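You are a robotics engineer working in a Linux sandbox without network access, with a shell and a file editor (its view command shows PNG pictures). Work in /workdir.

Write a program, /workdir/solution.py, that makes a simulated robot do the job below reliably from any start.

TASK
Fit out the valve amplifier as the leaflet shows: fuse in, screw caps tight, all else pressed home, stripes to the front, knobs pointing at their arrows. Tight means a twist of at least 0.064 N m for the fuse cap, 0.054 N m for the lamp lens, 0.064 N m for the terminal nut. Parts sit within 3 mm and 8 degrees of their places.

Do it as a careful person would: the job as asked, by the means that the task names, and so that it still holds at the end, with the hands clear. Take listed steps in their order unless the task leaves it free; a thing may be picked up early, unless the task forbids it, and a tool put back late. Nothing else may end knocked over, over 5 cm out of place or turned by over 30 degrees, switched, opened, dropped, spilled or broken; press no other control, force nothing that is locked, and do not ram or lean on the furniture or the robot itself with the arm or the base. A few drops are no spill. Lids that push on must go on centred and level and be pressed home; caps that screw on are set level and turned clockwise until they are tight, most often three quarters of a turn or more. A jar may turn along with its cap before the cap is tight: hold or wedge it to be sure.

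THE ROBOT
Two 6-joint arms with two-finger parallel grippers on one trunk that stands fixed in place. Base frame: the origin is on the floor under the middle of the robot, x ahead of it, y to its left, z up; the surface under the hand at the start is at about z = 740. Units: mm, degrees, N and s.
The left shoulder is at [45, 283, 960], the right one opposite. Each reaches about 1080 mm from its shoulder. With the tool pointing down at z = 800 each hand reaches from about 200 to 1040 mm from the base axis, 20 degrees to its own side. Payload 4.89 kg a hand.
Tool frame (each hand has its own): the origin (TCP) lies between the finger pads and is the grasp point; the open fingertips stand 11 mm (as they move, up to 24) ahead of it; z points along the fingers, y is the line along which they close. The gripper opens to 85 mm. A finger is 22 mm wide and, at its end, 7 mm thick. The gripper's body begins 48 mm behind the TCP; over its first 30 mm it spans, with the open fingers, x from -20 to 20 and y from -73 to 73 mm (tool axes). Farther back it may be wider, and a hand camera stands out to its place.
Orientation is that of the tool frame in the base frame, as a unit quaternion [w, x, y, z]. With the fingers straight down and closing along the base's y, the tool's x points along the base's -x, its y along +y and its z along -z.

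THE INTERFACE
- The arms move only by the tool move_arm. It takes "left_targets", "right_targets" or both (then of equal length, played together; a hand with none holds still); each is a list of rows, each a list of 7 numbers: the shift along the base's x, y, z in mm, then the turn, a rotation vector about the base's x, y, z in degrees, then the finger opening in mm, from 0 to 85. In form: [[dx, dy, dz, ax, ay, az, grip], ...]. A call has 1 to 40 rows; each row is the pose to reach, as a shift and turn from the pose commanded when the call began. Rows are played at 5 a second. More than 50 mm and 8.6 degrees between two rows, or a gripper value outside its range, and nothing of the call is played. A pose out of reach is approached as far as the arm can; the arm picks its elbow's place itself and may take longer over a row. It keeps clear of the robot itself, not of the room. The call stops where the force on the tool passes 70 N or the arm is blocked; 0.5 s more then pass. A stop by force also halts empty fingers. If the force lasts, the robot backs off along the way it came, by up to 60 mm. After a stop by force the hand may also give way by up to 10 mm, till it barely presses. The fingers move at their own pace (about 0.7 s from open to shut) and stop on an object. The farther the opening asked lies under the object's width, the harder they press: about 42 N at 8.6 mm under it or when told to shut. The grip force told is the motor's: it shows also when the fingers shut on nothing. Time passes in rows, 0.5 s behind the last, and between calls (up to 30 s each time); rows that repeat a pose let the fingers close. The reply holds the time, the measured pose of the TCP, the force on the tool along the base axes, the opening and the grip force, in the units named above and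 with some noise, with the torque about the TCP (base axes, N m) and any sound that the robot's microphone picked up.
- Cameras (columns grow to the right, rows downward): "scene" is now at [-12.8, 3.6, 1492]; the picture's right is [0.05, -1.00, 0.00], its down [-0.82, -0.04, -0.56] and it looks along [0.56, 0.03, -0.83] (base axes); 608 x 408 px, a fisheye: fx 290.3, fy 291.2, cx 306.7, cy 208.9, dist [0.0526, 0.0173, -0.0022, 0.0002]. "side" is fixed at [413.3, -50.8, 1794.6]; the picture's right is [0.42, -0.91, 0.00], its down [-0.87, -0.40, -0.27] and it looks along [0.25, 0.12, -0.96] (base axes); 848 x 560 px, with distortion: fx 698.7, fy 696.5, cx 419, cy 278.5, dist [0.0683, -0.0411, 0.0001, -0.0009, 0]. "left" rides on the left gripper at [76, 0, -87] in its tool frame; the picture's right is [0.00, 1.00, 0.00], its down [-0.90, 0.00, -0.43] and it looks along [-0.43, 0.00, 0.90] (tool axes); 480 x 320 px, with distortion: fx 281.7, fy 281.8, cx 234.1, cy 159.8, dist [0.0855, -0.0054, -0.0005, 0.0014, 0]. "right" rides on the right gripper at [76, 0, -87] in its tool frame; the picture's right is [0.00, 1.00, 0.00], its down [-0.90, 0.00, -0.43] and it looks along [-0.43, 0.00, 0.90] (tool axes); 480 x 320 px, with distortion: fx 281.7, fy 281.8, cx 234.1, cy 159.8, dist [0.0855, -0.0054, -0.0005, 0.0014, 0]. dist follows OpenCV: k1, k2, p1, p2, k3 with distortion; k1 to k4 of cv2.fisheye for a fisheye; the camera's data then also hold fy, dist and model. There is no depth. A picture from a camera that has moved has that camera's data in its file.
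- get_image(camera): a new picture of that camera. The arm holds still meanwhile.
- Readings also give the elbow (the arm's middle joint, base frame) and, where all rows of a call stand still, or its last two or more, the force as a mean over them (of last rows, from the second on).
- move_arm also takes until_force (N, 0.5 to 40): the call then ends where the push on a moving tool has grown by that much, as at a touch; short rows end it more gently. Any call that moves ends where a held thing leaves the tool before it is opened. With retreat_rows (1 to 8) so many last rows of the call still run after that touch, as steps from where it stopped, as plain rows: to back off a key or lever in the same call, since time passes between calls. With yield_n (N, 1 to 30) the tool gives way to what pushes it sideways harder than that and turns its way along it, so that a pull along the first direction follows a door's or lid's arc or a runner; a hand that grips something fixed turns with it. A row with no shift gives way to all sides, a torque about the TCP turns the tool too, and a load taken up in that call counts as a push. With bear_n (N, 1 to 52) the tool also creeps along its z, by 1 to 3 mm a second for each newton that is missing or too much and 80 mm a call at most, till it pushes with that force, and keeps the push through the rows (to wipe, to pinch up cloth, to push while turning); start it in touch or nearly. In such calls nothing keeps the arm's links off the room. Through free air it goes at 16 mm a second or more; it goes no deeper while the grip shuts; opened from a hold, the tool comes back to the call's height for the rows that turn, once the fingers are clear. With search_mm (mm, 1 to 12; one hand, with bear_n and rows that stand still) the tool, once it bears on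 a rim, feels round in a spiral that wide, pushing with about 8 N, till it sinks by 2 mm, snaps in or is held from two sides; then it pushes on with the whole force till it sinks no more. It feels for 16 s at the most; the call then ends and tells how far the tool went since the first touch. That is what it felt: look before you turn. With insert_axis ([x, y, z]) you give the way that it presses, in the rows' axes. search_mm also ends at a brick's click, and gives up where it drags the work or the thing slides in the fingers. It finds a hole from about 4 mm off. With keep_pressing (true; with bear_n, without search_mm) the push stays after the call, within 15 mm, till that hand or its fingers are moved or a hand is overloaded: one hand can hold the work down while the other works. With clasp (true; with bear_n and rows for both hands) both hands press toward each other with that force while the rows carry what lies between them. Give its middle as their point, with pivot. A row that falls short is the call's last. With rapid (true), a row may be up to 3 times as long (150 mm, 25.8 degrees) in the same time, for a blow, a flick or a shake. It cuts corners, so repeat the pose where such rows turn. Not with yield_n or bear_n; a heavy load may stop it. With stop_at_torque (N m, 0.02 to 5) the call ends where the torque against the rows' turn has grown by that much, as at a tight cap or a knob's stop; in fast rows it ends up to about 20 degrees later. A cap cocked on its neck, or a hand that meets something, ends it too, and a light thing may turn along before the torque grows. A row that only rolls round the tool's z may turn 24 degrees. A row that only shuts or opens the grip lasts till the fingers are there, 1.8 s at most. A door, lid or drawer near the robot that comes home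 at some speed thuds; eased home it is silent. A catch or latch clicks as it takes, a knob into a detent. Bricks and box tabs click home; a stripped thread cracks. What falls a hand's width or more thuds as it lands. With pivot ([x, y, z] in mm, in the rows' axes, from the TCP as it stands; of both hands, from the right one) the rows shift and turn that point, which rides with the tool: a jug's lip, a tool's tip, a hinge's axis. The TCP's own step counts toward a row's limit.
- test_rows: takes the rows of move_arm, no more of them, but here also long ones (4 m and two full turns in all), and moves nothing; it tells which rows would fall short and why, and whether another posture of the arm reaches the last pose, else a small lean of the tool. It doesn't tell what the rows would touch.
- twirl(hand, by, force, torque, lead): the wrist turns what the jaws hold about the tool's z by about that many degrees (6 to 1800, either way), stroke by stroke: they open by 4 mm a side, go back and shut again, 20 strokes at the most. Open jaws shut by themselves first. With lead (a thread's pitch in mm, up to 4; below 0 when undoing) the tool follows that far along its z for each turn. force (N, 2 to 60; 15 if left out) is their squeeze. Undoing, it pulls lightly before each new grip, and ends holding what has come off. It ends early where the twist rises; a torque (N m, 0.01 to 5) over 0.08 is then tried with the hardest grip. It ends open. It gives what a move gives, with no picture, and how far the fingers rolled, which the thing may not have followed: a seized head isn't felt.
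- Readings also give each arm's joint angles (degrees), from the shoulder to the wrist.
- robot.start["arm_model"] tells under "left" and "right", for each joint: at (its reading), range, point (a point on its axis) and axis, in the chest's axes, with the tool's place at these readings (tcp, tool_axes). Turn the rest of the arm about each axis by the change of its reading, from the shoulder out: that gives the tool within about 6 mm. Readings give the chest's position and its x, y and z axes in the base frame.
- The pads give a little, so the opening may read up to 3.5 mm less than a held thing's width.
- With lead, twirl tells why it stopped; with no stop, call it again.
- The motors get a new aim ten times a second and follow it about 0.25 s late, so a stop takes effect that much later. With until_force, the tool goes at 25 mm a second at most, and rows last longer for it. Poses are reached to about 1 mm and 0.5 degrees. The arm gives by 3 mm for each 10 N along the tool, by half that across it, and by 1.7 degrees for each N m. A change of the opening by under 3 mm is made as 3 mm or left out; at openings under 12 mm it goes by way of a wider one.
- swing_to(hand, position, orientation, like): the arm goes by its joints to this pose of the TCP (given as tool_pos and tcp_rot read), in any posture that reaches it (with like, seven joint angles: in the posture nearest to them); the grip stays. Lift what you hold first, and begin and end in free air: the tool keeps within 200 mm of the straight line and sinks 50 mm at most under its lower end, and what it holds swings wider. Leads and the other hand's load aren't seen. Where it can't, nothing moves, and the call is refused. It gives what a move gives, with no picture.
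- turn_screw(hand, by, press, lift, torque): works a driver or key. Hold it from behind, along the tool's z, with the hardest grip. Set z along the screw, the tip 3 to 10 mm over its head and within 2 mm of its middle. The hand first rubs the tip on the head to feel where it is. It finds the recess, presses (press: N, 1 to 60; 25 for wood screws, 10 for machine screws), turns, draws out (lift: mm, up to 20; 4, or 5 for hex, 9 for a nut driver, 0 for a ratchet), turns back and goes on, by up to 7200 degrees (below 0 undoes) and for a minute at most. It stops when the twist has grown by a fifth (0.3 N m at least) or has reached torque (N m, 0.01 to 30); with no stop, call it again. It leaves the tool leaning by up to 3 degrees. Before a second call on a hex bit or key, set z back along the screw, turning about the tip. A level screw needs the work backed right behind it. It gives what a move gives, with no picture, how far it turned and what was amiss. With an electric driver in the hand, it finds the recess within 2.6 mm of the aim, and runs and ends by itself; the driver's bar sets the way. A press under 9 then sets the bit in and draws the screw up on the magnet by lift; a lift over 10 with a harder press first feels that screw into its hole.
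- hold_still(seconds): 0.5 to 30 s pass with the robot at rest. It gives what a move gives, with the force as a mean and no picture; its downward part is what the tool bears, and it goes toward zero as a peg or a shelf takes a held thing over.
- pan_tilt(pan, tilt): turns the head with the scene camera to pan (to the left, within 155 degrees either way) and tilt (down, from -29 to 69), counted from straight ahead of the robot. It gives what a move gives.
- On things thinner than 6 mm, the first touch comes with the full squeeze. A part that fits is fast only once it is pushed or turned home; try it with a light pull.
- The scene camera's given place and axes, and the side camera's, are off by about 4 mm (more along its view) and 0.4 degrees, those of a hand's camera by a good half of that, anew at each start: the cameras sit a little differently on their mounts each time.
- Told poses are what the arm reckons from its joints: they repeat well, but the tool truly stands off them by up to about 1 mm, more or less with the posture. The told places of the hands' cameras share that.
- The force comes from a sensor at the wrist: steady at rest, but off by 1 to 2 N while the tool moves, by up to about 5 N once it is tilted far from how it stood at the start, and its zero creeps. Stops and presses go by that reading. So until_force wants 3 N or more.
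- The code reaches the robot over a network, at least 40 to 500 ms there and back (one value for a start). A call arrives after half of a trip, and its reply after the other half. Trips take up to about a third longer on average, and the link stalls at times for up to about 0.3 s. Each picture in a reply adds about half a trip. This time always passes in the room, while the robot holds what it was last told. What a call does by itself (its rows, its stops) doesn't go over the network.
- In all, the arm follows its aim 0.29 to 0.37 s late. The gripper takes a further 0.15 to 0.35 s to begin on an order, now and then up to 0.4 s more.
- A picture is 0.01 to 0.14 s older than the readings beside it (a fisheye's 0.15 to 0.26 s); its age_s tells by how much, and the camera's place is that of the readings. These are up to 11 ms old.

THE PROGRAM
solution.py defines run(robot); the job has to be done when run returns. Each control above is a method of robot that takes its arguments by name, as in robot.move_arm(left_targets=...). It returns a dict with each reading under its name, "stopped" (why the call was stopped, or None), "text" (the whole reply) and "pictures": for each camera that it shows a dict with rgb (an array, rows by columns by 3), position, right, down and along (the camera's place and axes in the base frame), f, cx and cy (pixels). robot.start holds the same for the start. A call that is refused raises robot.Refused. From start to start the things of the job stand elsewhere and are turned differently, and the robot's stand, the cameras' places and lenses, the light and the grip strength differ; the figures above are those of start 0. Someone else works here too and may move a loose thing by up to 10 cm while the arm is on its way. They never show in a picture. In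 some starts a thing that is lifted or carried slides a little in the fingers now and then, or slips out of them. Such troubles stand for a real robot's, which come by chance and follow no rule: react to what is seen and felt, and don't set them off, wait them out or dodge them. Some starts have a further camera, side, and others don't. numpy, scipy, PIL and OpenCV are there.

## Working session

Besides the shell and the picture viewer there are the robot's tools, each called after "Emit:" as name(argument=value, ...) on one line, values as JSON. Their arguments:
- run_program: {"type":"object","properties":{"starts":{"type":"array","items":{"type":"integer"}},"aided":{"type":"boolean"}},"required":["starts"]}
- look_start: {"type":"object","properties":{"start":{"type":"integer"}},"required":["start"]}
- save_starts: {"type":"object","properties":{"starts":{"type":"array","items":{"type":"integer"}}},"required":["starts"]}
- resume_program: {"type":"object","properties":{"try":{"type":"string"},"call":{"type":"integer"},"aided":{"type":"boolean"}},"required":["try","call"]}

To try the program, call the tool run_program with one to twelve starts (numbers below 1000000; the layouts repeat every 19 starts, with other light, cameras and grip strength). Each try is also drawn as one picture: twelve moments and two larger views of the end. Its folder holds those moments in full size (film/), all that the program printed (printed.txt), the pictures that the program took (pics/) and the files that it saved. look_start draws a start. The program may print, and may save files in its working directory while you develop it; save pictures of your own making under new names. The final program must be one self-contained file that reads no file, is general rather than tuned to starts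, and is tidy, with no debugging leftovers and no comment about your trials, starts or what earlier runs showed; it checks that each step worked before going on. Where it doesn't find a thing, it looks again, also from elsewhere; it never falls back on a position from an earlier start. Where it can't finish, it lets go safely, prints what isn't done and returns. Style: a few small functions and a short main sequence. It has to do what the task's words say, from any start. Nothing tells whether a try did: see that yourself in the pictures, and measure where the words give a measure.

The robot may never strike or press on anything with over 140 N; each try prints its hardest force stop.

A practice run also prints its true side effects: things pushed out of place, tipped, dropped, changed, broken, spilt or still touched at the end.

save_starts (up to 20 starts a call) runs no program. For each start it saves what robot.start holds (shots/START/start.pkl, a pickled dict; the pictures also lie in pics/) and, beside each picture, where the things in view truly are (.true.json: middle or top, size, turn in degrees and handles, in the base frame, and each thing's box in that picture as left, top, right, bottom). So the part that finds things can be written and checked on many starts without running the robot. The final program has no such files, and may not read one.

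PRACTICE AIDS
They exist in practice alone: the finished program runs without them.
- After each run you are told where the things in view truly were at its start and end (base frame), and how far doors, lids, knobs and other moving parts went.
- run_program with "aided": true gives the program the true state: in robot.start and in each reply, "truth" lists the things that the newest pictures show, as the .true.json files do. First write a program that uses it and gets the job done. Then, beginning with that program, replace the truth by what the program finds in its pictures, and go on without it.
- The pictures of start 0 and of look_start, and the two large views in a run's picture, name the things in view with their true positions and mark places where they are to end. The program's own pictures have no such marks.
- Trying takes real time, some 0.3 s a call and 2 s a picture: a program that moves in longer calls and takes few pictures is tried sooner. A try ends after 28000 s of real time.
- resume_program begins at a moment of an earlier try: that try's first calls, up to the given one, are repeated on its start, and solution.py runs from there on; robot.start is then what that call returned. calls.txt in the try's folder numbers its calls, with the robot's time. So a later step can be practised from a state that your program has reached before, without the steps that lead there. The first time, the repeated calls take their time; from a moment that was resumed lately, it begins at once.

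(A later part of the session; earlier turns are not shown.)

```bash
cd /workdir; cat dev/f_bench.py dev/g_plan.py
```

```text
# ---------------------------------------------------------------- the bench

SURVEY_ROWS = [[(440, y, 1010, 0, 0) for y in (437, 312, 187, 62)],
               [(630, y, 1010, 0, 0) for y in (62, 187, 312, 437)],
               [(850, 350, 1010, -90, 0), (830, 110, 1010, -100, 0), (850, 150, 1010, 80, 0)]]
SCAN_ROW = [(610, y, 1110, 0, 25) for y in range(50, 800, 100)]
CRUISE = 940.0
DECK_LOOKS = [(130, -25, 0), (90, 0, 0), (0, 0, 50), (0, 20, -50), (-90, 0, 0), (-130, -25, 0)]


class Clutter:
    """Whatever else stands on the bench, as columns under the points that a scan found.

    Just behind the farthest of them a wall is reckoned with, and things that may hang on it.
    """
    PITCH, LOW, SHAPE = 7.0, np.array([200, -950, TABLE]), np.array([150, 272, 60])

    def __init__(self, points):
        x, y, z = self.cells(points)
        tops = np.full(self.SHAPE[:2], -1)
        np.maximum.at(tops, (x, y), z)
        tops[[0, -1]] = tops[:, [0, -1]] = -1
        free = np.arange(self.SHAPE[2]) > tops[..., None]
        far = int(np.percentile(x, 99.5)) if len(x) else self.SHAPE[0] - 1
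        free[far + 5:] = free[far:, :, -4:] = False
        self.room = distance_transform_edt(free, self.PITCH).astype(np.float32)

    def cells(self, points):
        return tuple(np.moveaxis(((points - self.LOW) / self.PITCH).round().astype(int).clip(0, self.SHAPE - 1), -1, 0))

    def distance(self, points):
        return self.room[self.cells(points)]


class Bench:
    """What is known of the things on the bench, and how the hands get about among them."""

    def __init__(self, robot):
        self.arms = [Arm(robot, "left"), Arm(robot, "right")]
        self.active = None
        self.chassis = self.rack = self.area = None
        self.cloud = np.zeros((0, 3))
        self.clutter = Clutter(self.cloud)
        self.loose = []         # the parts that wait
        self.fitted = []        # the seats that are done
        self.attempts = Counter()
        self.first_views, self.first_parts = [], []
        self.doubts = []        # sightings that did not bear a closer look

    def fixtures(self):
        known = [(self.chassis, CHASSIS), (self.rack, [RACK])]
        return [solid.moved(place) for place, solids in known if place is not None for solid in solids]

    def solids(self, without=None):
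        parts = self.loose + [Part(seat.kind, seat.place(self.chassis)) for seat in self.fitted]
        return self.fixtures() + [solid for part in parts if part is not without for solid in part.solids()]

    def room(self, arm, stances, gap, solids, load=(), enough=12.0, leeway=0.0):
        """How far the hand, its wrist and its load stay from everything, for each stance; below 0 if out of reach."""
        room = np.where(arm.leeway(stances) > leeway, enough, -99.0)
        if room.max(initial=0) > 0:
            tools, balls = tool_pose(stances[room > 0]), np.vstack([hand_balls(round(gap)), *load])
            points = np.concatenate([carry(tools, balls[:, :3]), arm.links(tools)[0]], 1)
            radii = np.r_[balls[:, 3], 60, 60, 65]
            free = np.minimum(points[..., 2] - TABLE, self.clutter.distance(points)) - radii
            room[room > 0] = np.minimum(free, clearance(solids + TRUNK, points, radii, enough)).min(1)
        return room

    def route(self, arm, goal):
        """The corners of the lowest free way to the goal."""
        start, goal, solids = arm.stance, arm.unwound(goal), self.solids()
        load = [solid.moved(inverse(arm.tool) @ pose(-sag * UP)).balls()
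                for solid in (arm.load.solids() if arm.load else ()) for sag in (0, 12)]
        leeway = min(0, arm.leeway(start), arm.leeway(goal)) - 4

        def room(a, b):
            return self.room(arm, between(a, b, 10, 5), arm.gap, solids, load, leeway=leeway).min()

        def way_out(end, height):
            """The stance at that height over the end, if the way between them is free."""
            over = arm.within_reach(raised(end, max(height - end[2], 0)))
            return over if room(end, over) > np.clip(room(end, end) - 3, -50, 1) else None

        lowest = min(start[2], goal[2])
        if np.abs(goal - start).max() < 10 or (lowest > CRUISE or np.hypot(*(goal - start)[:2]) < 60) and room(start, goal) > 9:
            return [goal]
        for height in np.arange(lowest if load else max(lowest, CRUISE), 1130, 15):
            up, over = way_out(start, height), way_out(goal, height)
            if up is not None and over is not None and room(up, over) > 9:
                return [up, over, goal]
        hub = np.r_[520, 150 * arm.sign, 1050, (start[3] + goal[3]) / 2, 0]
        up, over = (next((way for way in (way_out(end, height) for height in np.arange(1050, TABLE, -15))
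                          if way is not None and room(way, hub) > 9), None) for end in (start, goal))
        if up is None or over is None:
            raise Trouble(f"no free way for the {arm.side} arm")
        return [up, hub, over, goal]

    def travel(self, arm, goal, grip=None):
        """Take the arm to the goal, with the other one out of its way."""
        if self.active not in (None, arm):
            self.park(self.active)
        self.active = arm
        if grip is not None and grip < arm.grip:
            arm.set_grip(grip)
        for corner in self.route(arm, goal):
            if np.abs(corner - arm.stance).max() > 0.9:
                arm.glide(corner)
        if grip is not None and grip > arm.grip:
            arm.set_grip(grip)

    def park(self, arm):
        self.active = arm
        self.travel(arm, arm.mirrored(PARKED))
        self.active = None

    def look_from(self, arm, stance):
        self.travel(arm, arm.within_reach(stance), 85)
        return arm.look()

    def look_at(self, point, toward, distance, without=None):
        """A picture of the point, from as near to that direction and distance as a hand can get."""
        solids, options = self.solids(without), []
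        heading, lean, away = np.array(list(product(range(-180, 180, 15), range(-30, 31, 15), distance + np.arange(0, 160, 50)))).T
        stances = np.c_[np.zeros((len(away), 3)), heading, lean]
        cameras = tool_pose(stances) @ MOUNT
        back = -cameras[:, :3, :3] @ unit(np.array([0, -0.08, 1]))
        stances[:, :3] = point + back * away[:, None] - cameras[:, :3, 3]
        sight = point + back[:, None] * np.arange(15, distance, 6)[:, None]
        hidden = (np.minimum(clearance(solids, sight), self.clutter.distance(sight)).min(1) / -8 + 1).clip(0, 2)
        cost = np.degrees(np.arccos((back @ unit(toward)).clip(-1, 1))) + 0.15 * away + 0.1 * np.abs(lean) + 30 * hidden
        for arm in self.arms:
            room = np.min([self.room(arm, raised(stances, share * (CRUISE - stances[:, 2]).clip(0)), 85, self.solids(),
                                     enough=15, leeway=-40 * share) for share in (0, 1)], 0)
            total = cost + arm.strain(stances) + 12 * (arm is not self.active) + 1000 * (room < 14)
            options.append((total.min(), arm, stances[total.argmin()]))
        total, arm, stance = min(options, key=lambda option: option[0])
        if total > 1000:
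            raise Trouble("no hand gets a look there")
        return self.look_from(arm, stance)

    def survey(self):
        """Look over the whole bench, and find the chassis, the rack and the parts that are still to go in."""
        first = self.area is None
        rows = SURVEY_ROWS + [SCAN_ROW] * first
        for arm in self.arms:
            self.park(arm)
        halves = [[[self.look_from(arm, arm.mirrored(s)) for s in row] for row in rows] for arm in self.arms]
        rows = [sorted(left + right, key=lambda view: view.eye[1]) for left, right in zip(*halves)]
        views = rows[0] + rows[1] + rows[2]
        chassis = find_plate(views, DECK_MARKS, self.chassis)
        rack = None if chassis is None else find_plate(views, RACK_MARKS, self.rack, [s.moved(chassis) for s in CHASSIS])
        if rack is None:
            raise Trouble("the chassis or the rack is not to be seen")
        self.chassis = chassis
        self.put_rack(rack)
        if first:
            self.loose = [Part(kind, rack @ upright(at, 180), keyed=True) for kind, *at in RACK_STOCK]
            self.sift(scan([rows[0], rows[1], rows[3]]))
            for arm in reversed(self.arms):
                self.set_up_camera(arm)
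            self.sift(scan([rows[0], rows[1], rows[3]]))
            self.put_rack(fit(views, lambda eye: RACK_MARKS, rack, PLATE_MOVES, 4, self.fixtures()[:-1])[0])
        self.take_stock(views)
        self.sift(self.cloud)
        if first:
            corners = [solid.corners() for solid in self.solids()]
            self.area = Delaunay(np.vstack(corners)[:, :2])
            self.first_views, self.first_parts = views, [replace(part) for part in self.loose]

    def put_rack(self, rack):
        """Take note of the rack's pose. What stands in it goes along; parts that stand in nothing are forgotten."""
        self.loose = [part for part in self.loose if part.place[2, 3] > TABLE + 3 and not part.lies
                      and self.doubts_on(part) < 2]
        for part in self.loose:
            if RACK.moved(self.rack).distance(part.place[:3, 3]) < 2:
                part.place = rack @ inverse(self.rack) @ part.place
        self.rack = rack

    def sift(self, cloud):
        """Strike the points of known things from a scan, which leaves the clutter."""
        if len(cloud):
            self.cloud = cloud[clearance(self.solids(), cloud * [1, 1, 0] + UP * (TABLE + 10)) > 14]
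        self.clutter = Clutter(self.cloud)

    def set_up_camera(self, arm):
        middle, views = self.chassis[:3, 3], []
        for turn, lean, aside in DECK_LOOKS:
            heading = bearing(middle - arm.shoulder) + turn * arm.sign
            place = middle + aside * self.chassis[:3, 0] - (3 * lean + 20) * spoke(heading)
            stances = np.array([arm.within_reach(np.r_[place[:2], z, heading, lean]) for z in range(930, 1050, 20)])
            views.append(self.look_from(arm, stances[(self.room(arm, stances, 85, self.solids()) > 11).argmax()]))
        self.chassis = calibrate(views, self.chassis)

    def take_stock(self, views):
        """Find the parts that are still missing: on the table, or else on the rack or the chassis."""
        wanted = Counter(seat.kind for seat in SEATS if seat not in self.fitted) - Counter(part.kind for part in self.loose)
        slabs = self.fixtures()[0], self.fixtures()[-1]
        floors = [(TABLE, BENCH, lambda grid: clearance(slabs, grid + UP) > 5)]
        for slab in slabs[::-1][:2 if self.first_views else 1]:
            corners = slab.corners()
            floors.append((corners[:, 2].max(), (corners.min(0), corners.max(0)), lambda grid, s=slab: s.distance(grid) < 1))
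        rated = []
        for floor, spread, allowed in floors:
            solids = [solid for solid in self.solids() if solid.corners()[:, 2].max() > floor + 3]
            rated += [(self.merit(part, views), part) for part in spot_parts(views, list(+wanted), floor, spread, allowed, solids)]
            self.adopt(rated, wanted, 0.06)
        self.adopt(rated, wanted, 0.015)

    def adopt(self, rated, wanted, least):
        for merit, part in sorted(rated, key=lambda pair: -pair[0]):
            if wanted[part.kind] > 0 and merit > least and clearance(self.solids(), part.middle[None])[0] > 0.6 * part.kind.radius:
                wanted[part.kind] -= 1
                self.loose.append(part)

    def doubts_on(self, part):
        return sum(map(part.matches, self.doubts))

    def merit(self, part, views):
        """How far a sighting is to be trusted."""
        top = np.r_[part.middle[:2], part.top]
        sights = [top + np.outer(np.arange(35, 400, 5), unit(view.eye - top)) for view in part.best_of(views)]
        merit = part.quality * part.score * np.mean([self.clutter.distance(sight).min() > 4 for sight in sights])
        if merit < 0.06:
            return 0
        side, chassis_side = carry(inverse(self.rack), [part.middle, self.chassis[:3, 3]])[:, 1]
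        beyond_rack = side * np.sign(chassis_side) < -100
        remote = np.linalg.norm(part.middle - self.chassis[:3, 3]) > 550
        unusual = part.lies != (part.kind in (CAN, CAPACITOR)) and part.kind is not FUSE_CAP
        merit *= 0.5 ** sum([beyond_rack, remote, unusual, 1.5 * self.doubts_on(part)])
        return merit * 0.4 * (part.kind.tint is not None) if self.is_stranger(part) else merit

    def is_stranger(self, part):
        """Whether the sighting is of something that was there from the first, and was not one of the parts."""
        if not self.first_views or any(map(part.matches, self.first_parts)):
            return False
        then = replace(part)
        then.refit(part.best_of(self.first_views), 2)
        return then.quality > 0.7 * part.quality


# ---------------------------------------------------------------- planning

@dataclass
class Move:
    """Take the part with this stance, and bring it to the target pose."""
    arm: Arm
    pick: np.ndarray
    width: float
    opening: float
    target: np.ndarray
    cost: float


def grasps(part):
    """Rows of stance, width, cost and span for all the ways in which the fingers may take the part where it is."""
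    kind, ways, place = part.kind, [], part.flipped() if part.inverted else part.place
    width, length = 2 * kind.radius, kind.height + kind.pins
    if part.lies:
        top = bearing(place[:3, 2])
        for share, turn, lean in product((0.5, 0.62, 0.38, 0.75), (0, 180), (0, 15, 25, 35, 45, 55, -15, -25, -35, -45, -55)):
            ways.append((share * kind.height, top + turn, lean, width, 8 * abs(share - 0.55), width))
        for skew, turn, lean in product((15, -15, 30, -30), (0, 180), (0, 10, -10)):
            span = (width + 22 * abs(spoke(skew)[1])) / spoke(skew)[0]
            ways.append((kind.height / 2, top + turn + skew, lean, width, 6 + abs(skew) / 5, span))
        for turn, lean in product((90, -90), range(-30, 31, 5)) if length < 72 else ():
            ways.append((length / 2 - kind.pins, top + turn, lean, length, 4, length))
    else:
        leans = (35, -35, 55, -55) if part.inverted else (0, 2, -2, 4, -4) if kind.lead else (0, 8, -8, 20, -20)
        for hold, turn, lean in product(kind.holds, np.arange(kind.flats / 2, 360, kind.flats or 15), leans):
            cost = 3 * kind.holds.index(hold) + 3 * (lean != 0) + abs(lean) / (2 if kind.lead else 8)
            ways.append((hold, bearing(place[:3, 0]) + turn, lean, width, cost, width))
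    along, heading, lean, width, cost, span = np.array(ways, float).T
    corner, cosine = 11 * np.abs(np.sin(np.radians(lean))), np.cos(np.radians(lean))
    depth = np.minimum(7, (kind.radius - min(2.5, kind.radius / 2) - corner) / cosine) if part.lies else 0
    stances = np.c_[carry(place, np.outer(along if part.lies else along + corner, UP)), heading, lean]
    return np.c_[backed(stances, fingertip(width) - depth), width, cost, span]


def settled(part, stance):
    """The part's pose once the fingers have shut on it, which draws a lying part into line with them."""
    skew = wrap(stance[3] - bearing(part.place[:3, 2]), 90) * part.lies
    return upright(part.middle, skew) @ pose(-part.middle) @ part.place


def standoff(stance, gap, top):
    """How far the hand has to draw back for its fingertips to be well over the level top."""
    lean = np.radians(stance[..., 4])
    return (top + 12 + 11 * np.abs(np.sin(lean)) - stance[..., 2]) / np.cos(lean) + fingertip(gap)


def access(bench, arm, stances, gap, top, lift, solids, turns=()):
    """The room that the hand has at each stance, when it draws back from there, when it lifts and when it turns."""
    room = bench.room(arm, stances, gap, solids)
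    ways = [(backed(stances, share * standoff(stances, gap, top)), 0) for share in (1, 0.6, 0.3)] + [(raised(stances, lift), 0)]
    for way, leeway in ways + [(stances + [0, 0, 0, turn, 0], -15) for turn in turns]:
        room[room > 0] = np.minimum(room[room > 0], bench.room(arm, way[room > 0], gap, solids, leeway=leeway))
    return room


def crowding(room):
    return np.where(room > 1.2, 30 / room.clip(1.2, 10), np.inf)


def possible_picks(bench, arm, part, solids):
    """Rows of stance, width, cost and opening for the grasps that the arm can get at."""
    rows, picks = grasps(part), []
    for span, spare in product(np.unique(rows[:, 7]), (14, 7)):
        some, opening = rows[rows[:, 7] == span], min(max(span + spare, 15), 85)
        room = access(bench, arm, some[:, :5], opening, part.top, part.lift, solids)
        cost = some[:, 6] + crowding(room) + arm.strain(some[:, :5]) + 4 * (spare < 10) + (arm is not bench.active)
        cost += 6 * (np.abs(wrap(some[:, None, :5] - arm.tried)) < [25, 25, 25, 20, 12]).all(2).sum(1)
        picks.append(np.c_[some[:, :6], cost, np.full(len(some), opening)])
    picks = np.vstack(picks)
    return picks[np.isfinite(picks[:, 6])]


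def moves_to(bench, arm, part, picks, goal, solids, seat=None):
    """The moves that bring the part to where goal is and into its posture, cheapest first."""
    kind = part.kind
    tilts = (0,) if goal.lies == part.lies else (-90, 90)
    index, turn, tilt = np.array(list(product(range(len(picks)), range(0, 360, 15), tilts)), int).reshape(-1, 3).T
    holds = (inverse(tool_pose(picks[:, :5])) @ [settled(part, pick) for pick in picks])[index]
    headings = picks[index, 3] + turn + (0 if part.lies else bearing(goal.place[:3, 0]) - bearing(part.place[:3, 0]))
    puts = np.c_[np.zeros((len(index), 3)), wrap(headings), picks[index, 4] + tilt]
    targets = tool_pose(puts) @ holds
    puts[:, :3] = goal.middle - carry(targets, UP[None] * kind.height / 2)[:, 0]
    targets[:, :3, 3] += puts[:, :3]
    cost = picks[index, 6] + np.abs(puts[:, 4]) / 20
    fits = (np.abs(targets[:, 2, 2] - goal.place[2, 2]) < 0.1) & (np.abs(puts[:, 4]) < 66)
    if seat and kind.period and part.keyed:
        fits &= np.abs(wrap(turn, kind.period)) < 1
        cost += 4 * ((holds[:, :3, 0] @ [1, 0, 0] < 0.55) & bool(kind.mark) & (not kind.flats))
    for width in np.unique(picks[:, 5]):
        some = np.flatnonzero(fits & (picks[index, 5] == width))
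        _, sample, same = np.unique(puts[some].round(), axis=0, return_index=True, return_inverse=True)
        stances = puts[some[sample]]
        lift, turns = (seat.hover, range(-STROKE, 0, 30) if seat.turns else ()) if seat else (goal.lift, ())
        room = access(bench, arm, stances, width + 9, goal.top, lift, solids, turns)
        cost[some] += (crowding(room) + arm.strain(stances))[same.ravel()]
    order = [i for i in np.argsort(cost) if fits[i] and np.isfinite(cost[i])]
    _, firsts = np.unique(np.round(bearing(targets[order, :3, 2 if goal.lies else 0]) / 45), return_index=True)
    return [Move(arm, picks[index[i], :5], *picks[index[i], [5, 7]], targets[i], cost[i]) for i in np.take(order, np.sort(firsts))]


def open_spots(bench, near, solids):
    """A few places among the known things, clear of the table's front edge and with much room round them."""
    spots = level_grid(*BENCH, TABLE, 15).reshape(-1, 3)
    for toward_edge in (0, 50):
        spots = spots[bench.area.find_simplex(spots[:, :2] - (toward_edge, 0)) >= 0]
    room = np.minimum(clearance(solids, spots + 10 * UP, enough=100), bench.clutter.distance(spots + 10 * UP))
    worth, chosen = np.where(room > 40, room - 0.1 * np.linalg.norm(spots - near, axis=1), -np.inf), []
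    while len(chosen) < 6 and np.isfinite(worth.max()):
        chosen.append(spots[worth.argmax()])
        worth[np.linalg.norm(spots - chosen[-1], axis=1) < 80] = -np.inf
    return chosen


def resting_places(bench, part, seat, lies, solids):
    """Where the part may wait between two grasps: on the table, or with its pins in a hole of the rack."""
    kind = part.kind
    if kind.pins and not lies:
        holes = RACK_HOLES if kind is CAPACITOR else [(x, y, z) for k, x, y, z in RACK_STOCK if k is kind]
        rests = [Part(kind, bench.rack @ upright(hole)) for hole in holes]
        return [rest for rest in rests if clearance(solids, rest.middle[None])[0] > kind.radius]
    spots = open_spots(bench, (part.middle + seat.place(bench.chassis)[:3, 3]) / 2, solids)
    return [Part(kind, lying_pose(kind, spot + UP * kind.radius, 0) if lies else upright(spot)) for spot in spots]


def first_move(bench, part, seat, regrasps, solids):
    """The first move of a way into the seat with so many regrasps, or None."""
    if regrasps < part.lies + 2 * part.inverted:
        return None
    picks = [(arm, possible_picks(bench, arm, part, solids)) for arm in bench.arms]

    def moves(goal, seat=None):
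        found = [move for arm, rows in picks if len(rows) for move in moves_to(bench, arm, part, rows, goal, solids, seat)]
        return sorted(found, key=lambda move: move.cost)[:4]

    if not regrasps:
        return next(iter(moves(Part(part.kind, seat.place(bench.chassis)), seat)), None)
    rests = resting_places(bench, part, seat, part.inverted or part.lies and regrasps > 1, solids)
    for move in sorted((move for rest in rests for move in moves(rest)), key=lambda move: move.cost)[:12]:
        if first_move(bench, Part(part.kind, move.target, keyed=part.keyed and not part.lies), seat, regrasps - 1, solids):
            return move
```

```bash
cd /workdir; cat dev/z_dev.py dev/a_core.py; cat dev/ctx.sh; cat dev/st.py; cat dev/vw.py
```

```text
# ================================================================ DEV ONLY
import pickle, json, os, sys, time, traceback, functools
np.set_printoptions(precision=1, suppress=True, linewidth=200)
CFG = json.load(open('/workdir/dev/cfg.json'))
LOG = open('log.txt', 'w'); META = open('views.pkl', 'wb')
class D: n = 0; t = 0; depth = 0; truth = []; bench = None; troubles = 0; T0 = time.time(); tag = ''
def log(*a): print(f'{D.n:4d} {D.t:6.0f} ' + ' ' * D.depth, *a, file=LOG, flush=True)
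NAMES = {'knob': 'pointer knob', 'capacitor': 'filter capacitor', 'fuse': 'cartridge fuse', 'rectifier': 'rectifier valve'}
def centre(p): return carry(p.place, UP * (p.kind.height - p.kind.pins) / 2)
def vs(p):
    name = NAMES.get(p.kind.name, p.kind.name)
    ts = [t for t in D.truth if t['name'] == name or ('nut' in name and 'nut' in t['name'])]
    s = f"{p.kind.name} {centre(p)} {'L%.0f' % bearing(p.place[:3, 2]) if p.lies else 'S%.0f' % bearing(p.place[:3, 0])} q{p.quality:.2f}"
    if ts:
        t = min(ts, key=lambda t: np.linalg.norm(t['centre'] - centre(p)))
        s += f" | err {centre(p) - t['centre']} " + (f"yaw {t['yaw']:.0f}" if p.lies else f"dyaw {wrap(bearing(p.place[:3, 0]) - 90 - t['yaw']):.0f}") + f" tilt {t['tilt']}"
    return s
class Proxy:
    def __init__(s, r): s.r = r; s.start = r.start; s.Refused = r.Refused
    def __getattr__(s, k):
        f = getattr(s.r, k)
        def g(**o):
            r = f(**o); D.n += 1; D.t = r.get('t', D.t)
            if k == 'get_image': D.truth = r.get('truth', []); p = dict(r['pictures'][o['camera']]); p['jpg'] = cv2.imencode('.jpg', p.pop('rgb'), [cv2.IMWRITE_JPEG_QUALITY, 98, cv2.IMWRITE_JPEG_SAMPLING_FACTOR, cv2.IMWRITE_JPEG_SAMPLING_FACTOR_444])[1]; D.pic = p
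            if r.get('heard'): log('heard', r['heard'])
            if k == 'twirl': log('twirl', r[o['hand'] + '_contact_force'], r.get('fingers rolled'), r.get('strokes'), (r['stopped'] or '')[:80], r[o['hand'] + '_tool_pos'], r[o['hand'] + '_joint angles'][-1])
            elif 'search_mm' in o: log('search', [k for k in o if 'targ' in k][0][:1], r[[k for k in o if 'targ' in k][0][:-7] + 'tool_pos'], r[[k for k in o if 'targ' in k][0][:-7] + 'contact_force'], (r['stopped'] or '').split(':')[-1].split(';')[0], [v for k, v in r.items() if 'went' in k])
            elif r.get('stopped') and 'until_force' not in o: log('STOP', r['stopped'][:200])
            D.last = r
            return r
        return g
def watch(owner, name, before=None, after=None):
    f = getattr(owner, name) if owner else globals()[name]
    @functools.wraps(f)
    def g(*a, **o):
        if before: log(name, before(*a, **o)); D.depth += 1
        old, D.tag = D.tag, name if not owner else D.tag
        try: r = f(*a, **o)
        finally: D.depth -= bool(before); D.tag = old
        if after:
            s = after(r, *a, **o)
            if s is not None: log(name, '->', s)
        return r
    setattr(owner, name, g) if owner else globals().__setitem__(name, g)
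def dump(p): return p.kind.name, p.place.copy()
def _look(v, arm):
    b = D.bench
    pickle.dump(dict(n=D.n, pic=D.pic, side=arm.side, tool=arm.tool, gap=arm.gap, mount=arm.mount, tag=D.tag, truth=D.truth, chassis=b.chassis, rack=b.rack,
                     loose=[dump(p) for p in b.loose], fitted=[SEATS.index(s) for s in b.fitted], load=arm.load and dump(arm.load)), META); META.flush()
def _fill(b, seat):
    D.bench = b
    st = dict(n=D.n, chassis=b.chassis, rack=b.rack, cloud=b.cloud, area=b.area.points, loose=[(*dump(p), p.keyed) for p in b.loose], fitted=[SEATS.index(s) for s in b.fitted],
              arms=[(a.mount, a.grip) for a in b.arms], active=b.active and b.arms.index(b.active))
    pickle.dump(st, open(f'state{D.n}.pkl', 'wb'))
    return f'=========== {SEATS.index(seat)} {seat.kind.name} real {time.time() - D.T0:.0f} cpu {time.process_time():.0f}'
def _let(b):
    D.troubles += 1; e = sys.exc_info()[1]
    log('TROUBLE', e, [f'{f.name}' for f in traceback.extract_tb(e.__traceback__) if f.name != 'g'])
    log('last reply:', D.last['text'][:300].replace('\n', ' '))
    if D.troubles > CFG.get('troubles', 3): raise SystemExit
    return ''
def _chassis(r, b, v, c):
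    t = [t for t in D.truth if 'chassis' in t['name']]
    return f"{(r - b.chassis)[:3, 3]} {wrap(bearing(r[:3, 0]) - bearing(b.chassis[:3, 0])):.1f} q{D.fit[1]:.2f} n{D.fit[2]}" + (f" err {r[:2, 3] - t[0]['centre'][:2]}" if t else '') + ' HELD ' + vs(v.arm.load) + f' gap {v.arm.gap}'
def _init(r, b, robot): D.bench = b
watch(Bench, '__init__', None, _init)
watch(Arm, 'look', None, _look)
watch(None, 'fit', None, lambda r, *a, **o: setattr(D, 'fit', r))
watch(Bench, 'survey', lambda b: '', lambda r, b: f"chassis {b.chassis[:2, 3]} {bearing(b.chassis[:3, 0]):.1f} rack {b.rack[:2, 3]} {bearing(b.rack[:3, 0]):.1f} cloud {len(b.cloud)} " + '; '.join(f"{p.kind.name} {p.middle[0]:.0f},{p.middle[1]:.0f}{'L' * int(p.lies)} {p.score:.2f}*{p.quality:.2f}" for p in b.loose if p.score).replace('screening ', ''))
watch(Bench, 'merit', None, lambda r, b, p, v: f'{p.kind.name} {p.middle} {p.lies} {r:.2f}' if r > .05 else None)
watch(None, 'fill', _fill)
watch(None, 'let_go', _let)
watch(Part, 'refit', None, lambda r, p, *a, **o: f'{vs(p)} n{r}' if D.tag in ('locate', 'inspect') else None)
watch(None, 'locate'); watch(None, 'find_mark', lambda *a: ''); watch(None, 'find_bottom', lambda *a: '', lambda r, b, p: vs(p))
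watch(Part, 'mark_in', None, lambda r, *a: f'{r[0]:.2f} {r[1]:.1f}')
watch(Part, 'pattern', None, lambda r, *a: f'{r}'[:5])
watch(None, 'refit_chassis', None, _chassis)
watch(None, 'is_home', None, lambda r, b, p, s: f'{r} ' + vs(p))
watch(None, 'take_hold', lambda b, p, m: f'{m.arm.side} {m.pick} w{m.width:.0f} o{m.opening:.0f} c{m.cost:.1f} to {m.target[:3, 3]}')
watch(None, 'set_down', lambda b, a, p: f'{a.stance_for(p)}')
watch(None, 'install', lambda *a: '')
watch(None, 'has_slid', None, lambda r, a, v: ('SLID ' + vs(a.load)) if r else None)
watch(None, 'roll_out', lambda b, p: vs(p))
watch(Arm, 'sink', None, lambda r, a, l, f, *x: f"{r:.1f} F{f} {a.stance} {D.last[a.side + '_contact_force']}")
watch(None, 'press', lambda *a: ''); watch(None, 'inspect', lambda *a: '')
_play = Arm.follow; D.forces = []
def play(a, *x, **o):
    r = _play(a, *x, **o); D.forces = D.forces[-2:] + [a.force]; return r
Arm.follow = play
watch(Arm, 'is_caught', None, lambda r, a: f'{r} {(D.forces[1] - D.forces[0]) @ a.tool[:3, 1]:.1f} {D.forces[0]} {D.forces[1]}')
_run = run
def run(robot):
    if CFG.get('state'):
        st = pickle.load(open(CFG['state'], 'rb')); K = {s.kind.name: s.kind for s in SEATS}; real = Bench.survey; D.n = st['n']
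        def once(b):
            Bench.survey = real
            b.chassis, b.rack, b.cloud, b.area = st['chassis'], st['rack'], st['cloud'], Delaunay(st['area']); b.clutter = Clutter(b.cloud)
            b.loose = [Part(K[k], p, kd) for k, p, kd in st['loose']]; b.fitted = [SEATS[i] for i in st['fitted']]
            for a, (m, g) in zip(b.arms, st['arms']): a.mount, a.grip = m, g
            b.active = None if st['active'] is None else b.arms[st['active']]
        Bench.survey = once
    if CFG.get('seats'): SEATS[:] = [SEATS[i] for i in CFG['seats']]
    try: _run(Proxy(robot))
    except SystemExit: print('dev stop')
    except Exception: log(traceback.format_exc()); print(traceback.format_exc()[-400:])
    log(f'END real {time.time() - D.T0:.0f} cpu {time.process_time():.0f}')
"""Fit out the valve amplifier, part by part, in the order of its leaflet.

Lengths are in mm, angles in degrees. A pose is a 4 x 4 matrix in the base frame.
A stance is [x, y, z, heading, lean] of a tool: the heading is the way its camera
faces, and the lean swings the fingers from straight down toward the heading.
"""
from collections import Counter
from contextlib import suppress
from dataclasses import dataclass, replace
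from functools import cache
from itertools import product

import cv2
import numpy as np
from scipy.ndimage import distance_transform_edt, gaussian_filter, maximum_filter
from scipy.optimize import least_squares
from scipy.signal import fftconvolve
from scipy.spatial import Delaunay, cKDTree
from scipy.spatial.transform import Rotation

TABLE = 740.0
UP = np.array([0.0, 0.0, 1.0])


class Trouble(Exception):
    """A step went amiss and has to be looked at anew."""


# ---------------------------------------------------------------- geometry

def unit(v):
    return v / (np.linalg.norm(v, axis=-1, keepdims=True) + 1e-12)


def wrap(angle, period=360.0):
    return (angle + period / 2) % period - period / 2


def bearing(v):
    return np.degrees(np.arctan2(v[..., 1], v[..., 0]))


def spoke(angle):
    a = np.radians(angle)
    return np.stack([np.cos(a), np.sin(a), 0 * a], -1)


def pose(place=(0, 0, 0), turn=(0, 0, 0)):
    """The pose with this origin and this rotation vector."""
    m = np.eye(4)
    m[:3, :3] = Rotation.from_rotvec(np.array(turn, float), degrees=True).as_matrix()
    m[:3, 3] = place
    return m


def upright(place, yaw=0.0):
    return pose(place, (0, 0, yaw))


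def inverse(m):
    return np.linalg.inv(m)


def carry(m, points):
    return np.asarray(points, float) @ np.swapaxes(m[..., :3, :3], -1, -2) + (
        m[..., None, :3, 3] if m.ndim > 2 else m[:3, 3])


def turn_between(a, b):
    """The rotation vector that takes the axes of pose a to those of pose b."""
    return Rotation.from_matrix(b[..., :3, :3] @ a[:3, :3].T).as_rotvec(degrees=True)


def tool_pose(stance):
    stance = np.asarray(stance, float)
    ahead, lean = spoke(stance[..., 3]), np.radians(stance[..., 4:])
    m = np.zeros(stance.shape[:-1] + (4, 4))
    m[..., :3, 0] = -ahead * np.cos(lean) - UP * np.sin(lean)
    m[..., :3, 1] = spoke(stance[..., 3] + 90)
    m[..., :3, 2] = ahead * np.sin(lean) - UP * np.cos(lean)
    m[..., :3, 3] = stance[..., :3]
    m[..., 3, 3] = 1
    return m


def stance_of(tool):
    lean = np.degrees(np.arctan2(-tool[2, 0], -tool[2, 2]))
    return np.array([*tool[:3, 3], wrap(bearing(tool[:3, 1]) - 90), lean])


def between(start, end, step, turn):
    """Evenly spaced stances that follow start and finish with end."""
    way = np.asarray(end, float) - start
    count = max(1, int(np.ceil(max(np.linalg.norm(way[:3]) / step, np.linalg.norm(way[3:]) / turn))))
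    return start + np.arange(1, count + 1)[:, None] / count * way
#!/bin/bash
# ctx.sh run start [before]
f=/workdir/runs/$(printf %03d $1)_start$2/log.txt
grep -v "merit\|end_shade" $f | cut -c1-${4:-230} | grep -B${3:-14} -A1 "TROUBLE"
from vw import *
def state(r,i=0):
    fs=sorted(glob.glob(rd(r)+'/state*.pkl'),key=lambda f:int(f.split('state')[-1][:-4])); f=fs[i] if i<40 else rd(r)+f'/state{i}.pkl'
    st=pickle.load(open(f,'rb')); s=int(rd(r).split('start')[-1])
    rob=types.SimpleNamespace(start=pickle.load(open(f'/workdir/shots/{s%19}/start.pkl','rb'))); b=S.Bench(rob)
    b.chassis,b.rack,b.cloud,b.area=st['chassis'],st['rack'],st['cloud'],S.Delaunay(st['area']); c=b.cloud; b.cloud=c[(c[:,2]<940)|(S.cKDTree(c).query(c-100*S.UP)[0]<60)]; b.clutter=S.Clutter(b.cloud)
    b.loose=[S.Part(K[k],p,kd) for k,p,kd in st['loose']]; b.fitted=[S.SEATS[i] for i in st['fitted']]; return b
from dv import *
PARTS=('a_core','b_solid','c_things','d_arm','e_parts','f_bench','g_plan','h_skills','i_main')
S=load(*PARTS); K={s.kind.name:s.kind for s in S.SEATS}
def rd(r): return r if '/' in r else glob.glob(f'/workdir/runs/{r.split(":")[0].zfill(3)}_start{r.split(":")[1]}')[0]
def metas(r):
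    f=open(rd(r)+'/views.pkl','rb'); out={}
    while True:
        try: m=pickle.load(f); m['dir']=rd(r); out[m['n']]=m
        except EOFError: break
    if 'pic' in m: return out
    fs=[(f[:-5],json.load(open(f))) for f in sorted(glob.glob(rd(r)+'/pics/*_[lr]*t.json'),key=lambda f:int(os.path.basename(f).split('_')[0]))]; i=0
    for m in out.values():
        e=(m['tool']@S.MOUNT)[:3,3]; j=i
        while j<len(fs) and np.linalg.norm(e-fs[j][1]['position'])>1.5: j+=1
        if j<len(fs): m['file']=fs[j][0]; i=j+1
    return out
def view(m):
    if 'pic' in m: p=dict(m['pic']); p['rgb']=cv2.imdecode(p['jpg'],1)
    else: b=m['file']; p=json.load(open(b+'.json')); p['rgb']=cv2.imread(b+'.png')[...,::-1]
    v=S.View(p,types.SimpleNamespace(mount=m['mount'],tool=m['tool'],gap=m['gap'],side=m['side'])); v.name=f"{m['dir'].split('start')[1]}:{m['n']}"; return v
def parts(m): return [S.Part(K[k],p) for k,p in m['loose']+([m['load']] if m['load'] else [])]
def focus(m,v):
    if m['load']: return S.Part(K[m['load'][0]],m['load'][1])
    return min(parts(m),key=lambda p:np.linalg.norm(v.project(p.middle)-(240,140)))
def tile(m,over=True,size=300,sc=3,part=None):
    v=view(m); p=part or focus(m,v)
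    return draw(S,v,[(lambda e:S.lathe_outline(p.kind.profile,e),p.place)] if over else [],sc,crop=(p.middle,size) if size else None)
if __name__=='__main__':
    M=metas(sys.argv[1]); o=dict(a.split('=') for a in sys.argv[2:] if '=' in a); ns=[int(a) for a in sys.argv[2:] if '=' not in a]
    mont([tile(M[min(k for k in M if k>=n)],int(o.get('over',1)),int(o.get('size',300)),float(o.get('sc',3))) for n in ns],int(o.get('cols',4)))
```

```bash
cd /workdir; grep -v "merit\|end_shade" runs/031_start130/log.txt | cut -c1-220 | grep -n -B26 -A2 "TROUBLE" | head -150
```

```text
101- 356   1016    twirl [-0.3, 0.0, -0.2] 90.0 2  [829.8, 150.3, 825.9] -118.6
102- 358   1028    twirl [-0.5, -1.0, 0.1] 90.0 2  [829.8, 150.5, 825.7] -118.8
103- 360   1039    twirl [-0.5, 0.6, 0.3] 90.0 2  [829.9, 150.6, 825.5] -118.8
104- 362   1050    twirl [-0.4, -0.1, 0.6] 90.0 2  [830.0, 150.6, 825.5] -119.3
105- 364   1062    twirl [-0.7, 0.0, 0.0] 90.0 2  [829.9, 150.1, 824.9] -119.0
106- 366   1074    twirl [-0.4, 0.1, -0.1] 90.0 2  [829.9, 150.1, 825.2] -119.1
107- 368   1085    twirl [-0.9, -0.1, -0.2] 90.0 2  [829.9, 150.1, 824.6] -119.1
108- 370   1097    twirl [-0.6, 0.1, 0.9] 90.0 2  [829.9, 150.2, 824.7] -119.4
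109- 372   1108    twirl [-0.8, -0.5, 0.1] 90.0 2  [829.9, 150.4, 823.8] -119.4
110- 374   1120    twirl [-0.9, 0.2, 0.2] 90.0 2  [830.0, 150.4, 823.8] -119.7
111- 376   1131    twirl [-0.8, -0.4, 0.5] 90.0 2  [830.0, 150.4, 823.7] -119.9
112- 378   1142    twirl [-0.1, 0.7, 0.2] 90.0 2  [830.0, 150.4, 823.6] -120.1
113- 380   1154    twirl [-0.1, -0.1, -0.1] 90.0 2  [829.8, 150.4, 823.3] -120.0
114- 382   1166    twirl [-0.4, 0.2, 0.2] 90.0 2  [829.8, 150.5, 823.2] -120.2
115- 384   1177    twirl [0.1, 0.2, -0.1] 90.0 2  [829.9, 150.3, 823.0] -120.2
116- 386   1188    twirl [-0.3, 0.3, -0.2] 90.0 2  [830.2, 150.5, 822.2] -120.4
117- 388   1200    twirl [-0.1, -0.5, 0.4] 90.0 2  [829.9, 150.2, 822.4] -120.2
118- 390   1216    twirl [-0.2, 0.3, 0.2] 1.0 2 the twist at the wrist rose to the torque asked for [830.0, 150.3, 822.7] -40.2
119- 392   1230    twirl [-0.5, 0.6, 0.0] 1.0 2 the twist at the wrist rose to the torque asked for [830.2, 150.4, 822.9] -34.9
120- 394   1232   press 
121- 397   1238    sink -> 0.0 F4 [829.1 151.5 834.2 -45.2  -0.1] [-0.1, 0.0, 1.3]
122- 398   1240   is_home -> True red nut [829.4 151.2 802.3] S6 q0.74
123- 398   1240  fill =========== 5 knob real 937 cpu 37
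124- 398   1240   find_mark 
125- 403   1247    refit -> knob [ 560.3 -138.7  748. ] S0 q0.15 | err [ 23.3 -41.7   0. ] dyaw -48 tilt 0 n58
126- 405   1252    refit -> knob [ 562.8 -143.6  748. ] S0 q0.16 | err [ 25.8 -46.6   0. ] dyaw -48 tilt 0 n44
127: 405   1252  TROUBLE the knob is not where it was seen ['run', 'fill_all', 'fill', 'find_mark', 'locate']
128- 405   1252  last reply: taken
129- 405   1252  let_go 
--
213- 612   1618    sink -> 5.8 F9 [ 723.9    5.4  843.3 -129.    -0. ] [-0.5, 1.1, -0.8]
214- 613   1622    heard snap
215- 613   1622    sink -> 0.5 F18 [ 723.9    5.2  838.  -129.    -0. ] [0.8, 0.3, -6.5]
216- 615   1625   press 
217- 619   1634    sink -> -0.7 F25 [ 723.8    4.1  867.2 -119.9   -0.3] [-2.2, 0.7, 3.7]
218- 620   1635   is_home -> True capacitor [723.5   4.5 810.8] S6 q0.56 | err [ -0.5  -0.5 -32.2] dyaw 1 tilt 0
219- 620   1635  fill =========== 9 capacitor real 1215 cpu 65
220- 620   1635   find_bottom 
221- 632   1656    refit -> capacitor [939.6 321.7 753.4] L129 q0.54 | err [ 6.6 -8.3 -0.6] yaw -141 tilt 90 n177
222- 632   1656    pattern -> 0
223- 632   1656    pattern -> 0.274
224- 632   1656   find_bottom -> capacitor [932.7 330.2 753.4] L-51 q0.59 | err [-0.3  0.2 -0.6] yaw -141 tilt 90
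225- 632   1656   take_hold left [932.1 331.  770.1 -51.1   0. ] w27 o41 c9.9 to [917.9 381.8 753.4]
226- 636   1673    refit -> capacitor [932.9 330.5 753.4] L-51 q0.51 | err [-0.1  0.5 -0.6] yaw -141 tilt 90 n89
227- 639   1678   set_down [915.7 361.4 770.9 -96.1   0. ]
228- 644   1686    sink -> 6.2 F4 [915.3 360.7 771.1 -96.2  -0.1] [-0.5, 0.0, 0.8]
229- 646   1690   find_bottom 
230- 654   1703    refit -> capacitor [909.3 361.  753.4] L-96 q0.55 | err [0.3 0.  0.4] yaw 174 tilt 90 n178
231- 654   1703    pattern -> 0.142
232- 654   1703    pattern -> -0.11
233- 654   1703   find_bottom -> capacitor [909.3 361.  753.4] L-96 q0.59 | err [0.3 0.  0.4] yaw 174 tilt 90
234- 654   1703   take_hold left [907.2 342.1 768.6 -96.4 -25. ] w27 o41 c13.9 to [663.7 334.2 760. ]
235- 660   1719    refit -> capacitor [909.4 360.  753.4] L-96 q0.57 | err [ 0.4 -1.   0.4] yaw 174 tilt 90 n70
236- 664   1726   set_down [649.3 339.8 800.9 -21.4  65. ]
237- 665   1728    heard thud
238- 665   1728    STOP stopped in row 5 (left hand): the held thing left the tool; the commanded pose is now the measured one
239: 665   1728  TROUBLE the capacitor left the fingers ['run', 'fill_all', 'fill', 'advance', 'set_down', 'travel', 'glide', 'play', 'play', 'follow']
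240- 665   1728  last reply: t: 1728.0 left_tool_pos: [907.7, 340.7, 932.5] left_tcp_rot: [-0.146, 0.727, 0.652, 0.16] left_contact_force: [-1.1, 0.4, -0.9] left_moment: [0.03, -0.08, -0.08] left_finger_gap: 0.0 left_grip_fo
241- 665   1728  let_go 
--
311- 857   2085    sink -> 6.0 F4 [597.8  84.9 775.4  95.6 -65.4] [-0.5, 0.8, 1.6]
312- 859   2088   take_hold left [599.3  69.6 793.4 260.6   0. ] w30 o44 c6.1 to [782.5  30.4 790. ]
313- 865   2103    refit -> screening can [599.5  69.8 769. ] S-84 q0.68 | err [0.5 0.8 0. ] dyaw 91 tilt 0 n62
314- 868   2109   install 
315- 872   2113    refit_chassis -> [-0.4 -0.9 -0.9] 0.1 q0.86 n82 err [-0.8  0.1] HELD screening can [782.4  31.  889.5] S-69 q0.53 | err [-0.6  1.   0.5] dyaw 91 tilt 1 gap 30.0
316- 874   2123    sink -> 1.9 F5 [782.2  29.4 843.9 -83.8   0.3] [-0.8, 0.3, 1.3]
317- 875   2126    heard snap
318- 875   2126    sink -> 0.7 F18 [782.5  29.8 842.7 -83.8   0.2] [-2.3, 1.9, -0.1]
319- 877   2128   press 
320- 880   2136    sink -> -1.0 F25 [782.6  30.6 870.9 -90.   -0.2] [-1.6, 0.8, 2.6]
321- 881   2137   is_home -> True screening can [782.1  29.5 818.1] S-69 q0.53 | err [ -0.9  -0.5 -70.9] dyaw 91 tilt 1
322- 881   2137  fill =========== 13 screening can real 1623 cpu 126
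323- 881   2137   find_bottom 
324- 891   2159    refit -> screening can [ 923.7 -227.2  755. ] L-4 q0.39 | err [3.7 0.8 0. ] yaw -4 tilt 90 n161
325- 891   2159    pattern -> -0.16
326- 891   2159    pattern -> 0
327- 891   2159   find_bottom -> screening can [ 923.7 -227.2  755. ] L176 q0.48 | err [3.7 0.8 0. ] yaw -4 tilt 90
328- 891   2159   roll_out screening can [ 923.7 -227.2  755. ] L176 q0.48 | err [3.7 0.8 0. ] yaw -4 tilt 90
329- 897   2178    sink -> 0.6 F3 [ 931.6 -227.4  794.5  -75.    -0.1] [0.4, 0.8, 0.9]
330- 899   2183   find_bottom 
331- 910   2205    refit -> screening can [ 911.6 -229.5  755. ] L176 q0.27 | err [-7.4  0.5  0. ] yaw -94 tilt 90 n142
332- 910   2205    pattern -> 0
333- 910   2205    pattern -> -0.07
334- 910   2205   find_bottom -> screening can [ 911.6 -229.5  755. ] L176 q0.48 | err [-7.4  0.5  0. ] yaw -94 tilt 90
335- 910   2205   take_hold right [ 911.6 -228.4  767.2   85.7   -5. ] w58 o72 c11.4 to [ 642.6 -196.1  755. ]
336- 915   2226    refit -> screening can [ 909.4 -228.9  755. ] L176 q0.30 | err [-9.6  1.1  0. ] yaw -94 tilt 90 n72
337: 917   2229  TROUBLE the fingers met something on their way to the screening can ['run', 'fill_all', 'fill', 'advance', 'take_hold']
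338- 917   2229  last reply: t: 2228.6 left_tool_pos: [280.5, 640.5, 1080.4] left_tcp_rot: [-0.003, -0.175, 0.984, 0.004] left_contact_force: [-0.8, 0.3, 0.2] left_moment: [-0.04, -0.1, 0.02] left_finger_gap: 0.0 left_grip_f
339- 917   2229  let_go 
340- 919   2231  survey 
341- 976   2305  survey -> chassis [776.7  58.8] 95.7 rack [698.9 300.3] 0.2 cloud 49285 can 920,-229L 0.35*0.51
342- 976   2305  fill =========== 13 screening can real 1734 cpu 145
343- 976   2305   find_bottom 
344- 984   2323    refit -> screening can [ 919.7 -229.8  755. ] L175 q0.40 | err [0.7 0.2 0. ] yaw -95 tilt 90 n144
345- 984   2323    pattern -> 0
346- 984   2323    pattern -> -0.18
347- 984   2323   find_bottom -> screening can [ 919.7 -229.8  755. ] L175 q0.51 | err [0.7 0.2 0. ] yaw -95 tilt 90
348- 984   2323   roll_out screening can [ 919.7 -229.8  755. ] L175 q0.51 | err [0.7 0.2 0. ] yaw -95 tilt 90
349- 989   2336    sink -> 0.1 F3 [ 927.3 -230.8  794.   -75.     0.2] [-0.1, 0.5, 1.1]
350- 991   2341   find_bottom 
351-1001   2360    refit -> screening can [ 902.3 -228.6  755. ] L175 q0.26 | err [-15.7   1.4   0. ] yaw -95 tilt 90 n163
352-1001   2360    pattern -> 0
353-1001   2360    pattern -> -0.04
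354-1001   2360   find_bottom -> screening can [ 902.3 -228.6  755. ] L175 q0.51 | err [-15.7   1.4   0. ] yaw -95 tilt 90
355-1001   2360   take_hold right [ 876.  -226.3  766.9  355.1   45. ] w30 o44 c16.1 to [ 630. -170.  740.]
356-1004   2368    refit -> screening can [ 902.8 -227.2  755. ] L174 q0.24 | err [-15.2   2.8   0. ] yaw -95 tilt 90 n54
357:1008   2376  TROUBLE the screening can left the fingers ['run', 'fill_all', 'fill', 'advance', 'lift', 'feel', '<genexpr>', 'play', 'play', 'follow']
358-1008   2376  last reply: t: 2375.5 left_tool_pos: [280.1, 639.2, 1079.9] left_tcp_rot: [-0.002, -0.173, 0.985, 0.003] left_contact_force: [-0.7, -0.7, 0.0] left_moment: [0.15, -0.06, 0.01] left_finger_gap: 85.3 left_grip
359-1008   2376  END real 1774 cpu 150
```

```bash
cd /workdir/dev; python vw.py 31:130 886 891 904 910 915 995 1001 1004 over=1 size=0 sc=1 cols=3
```

```text
(no output)
```

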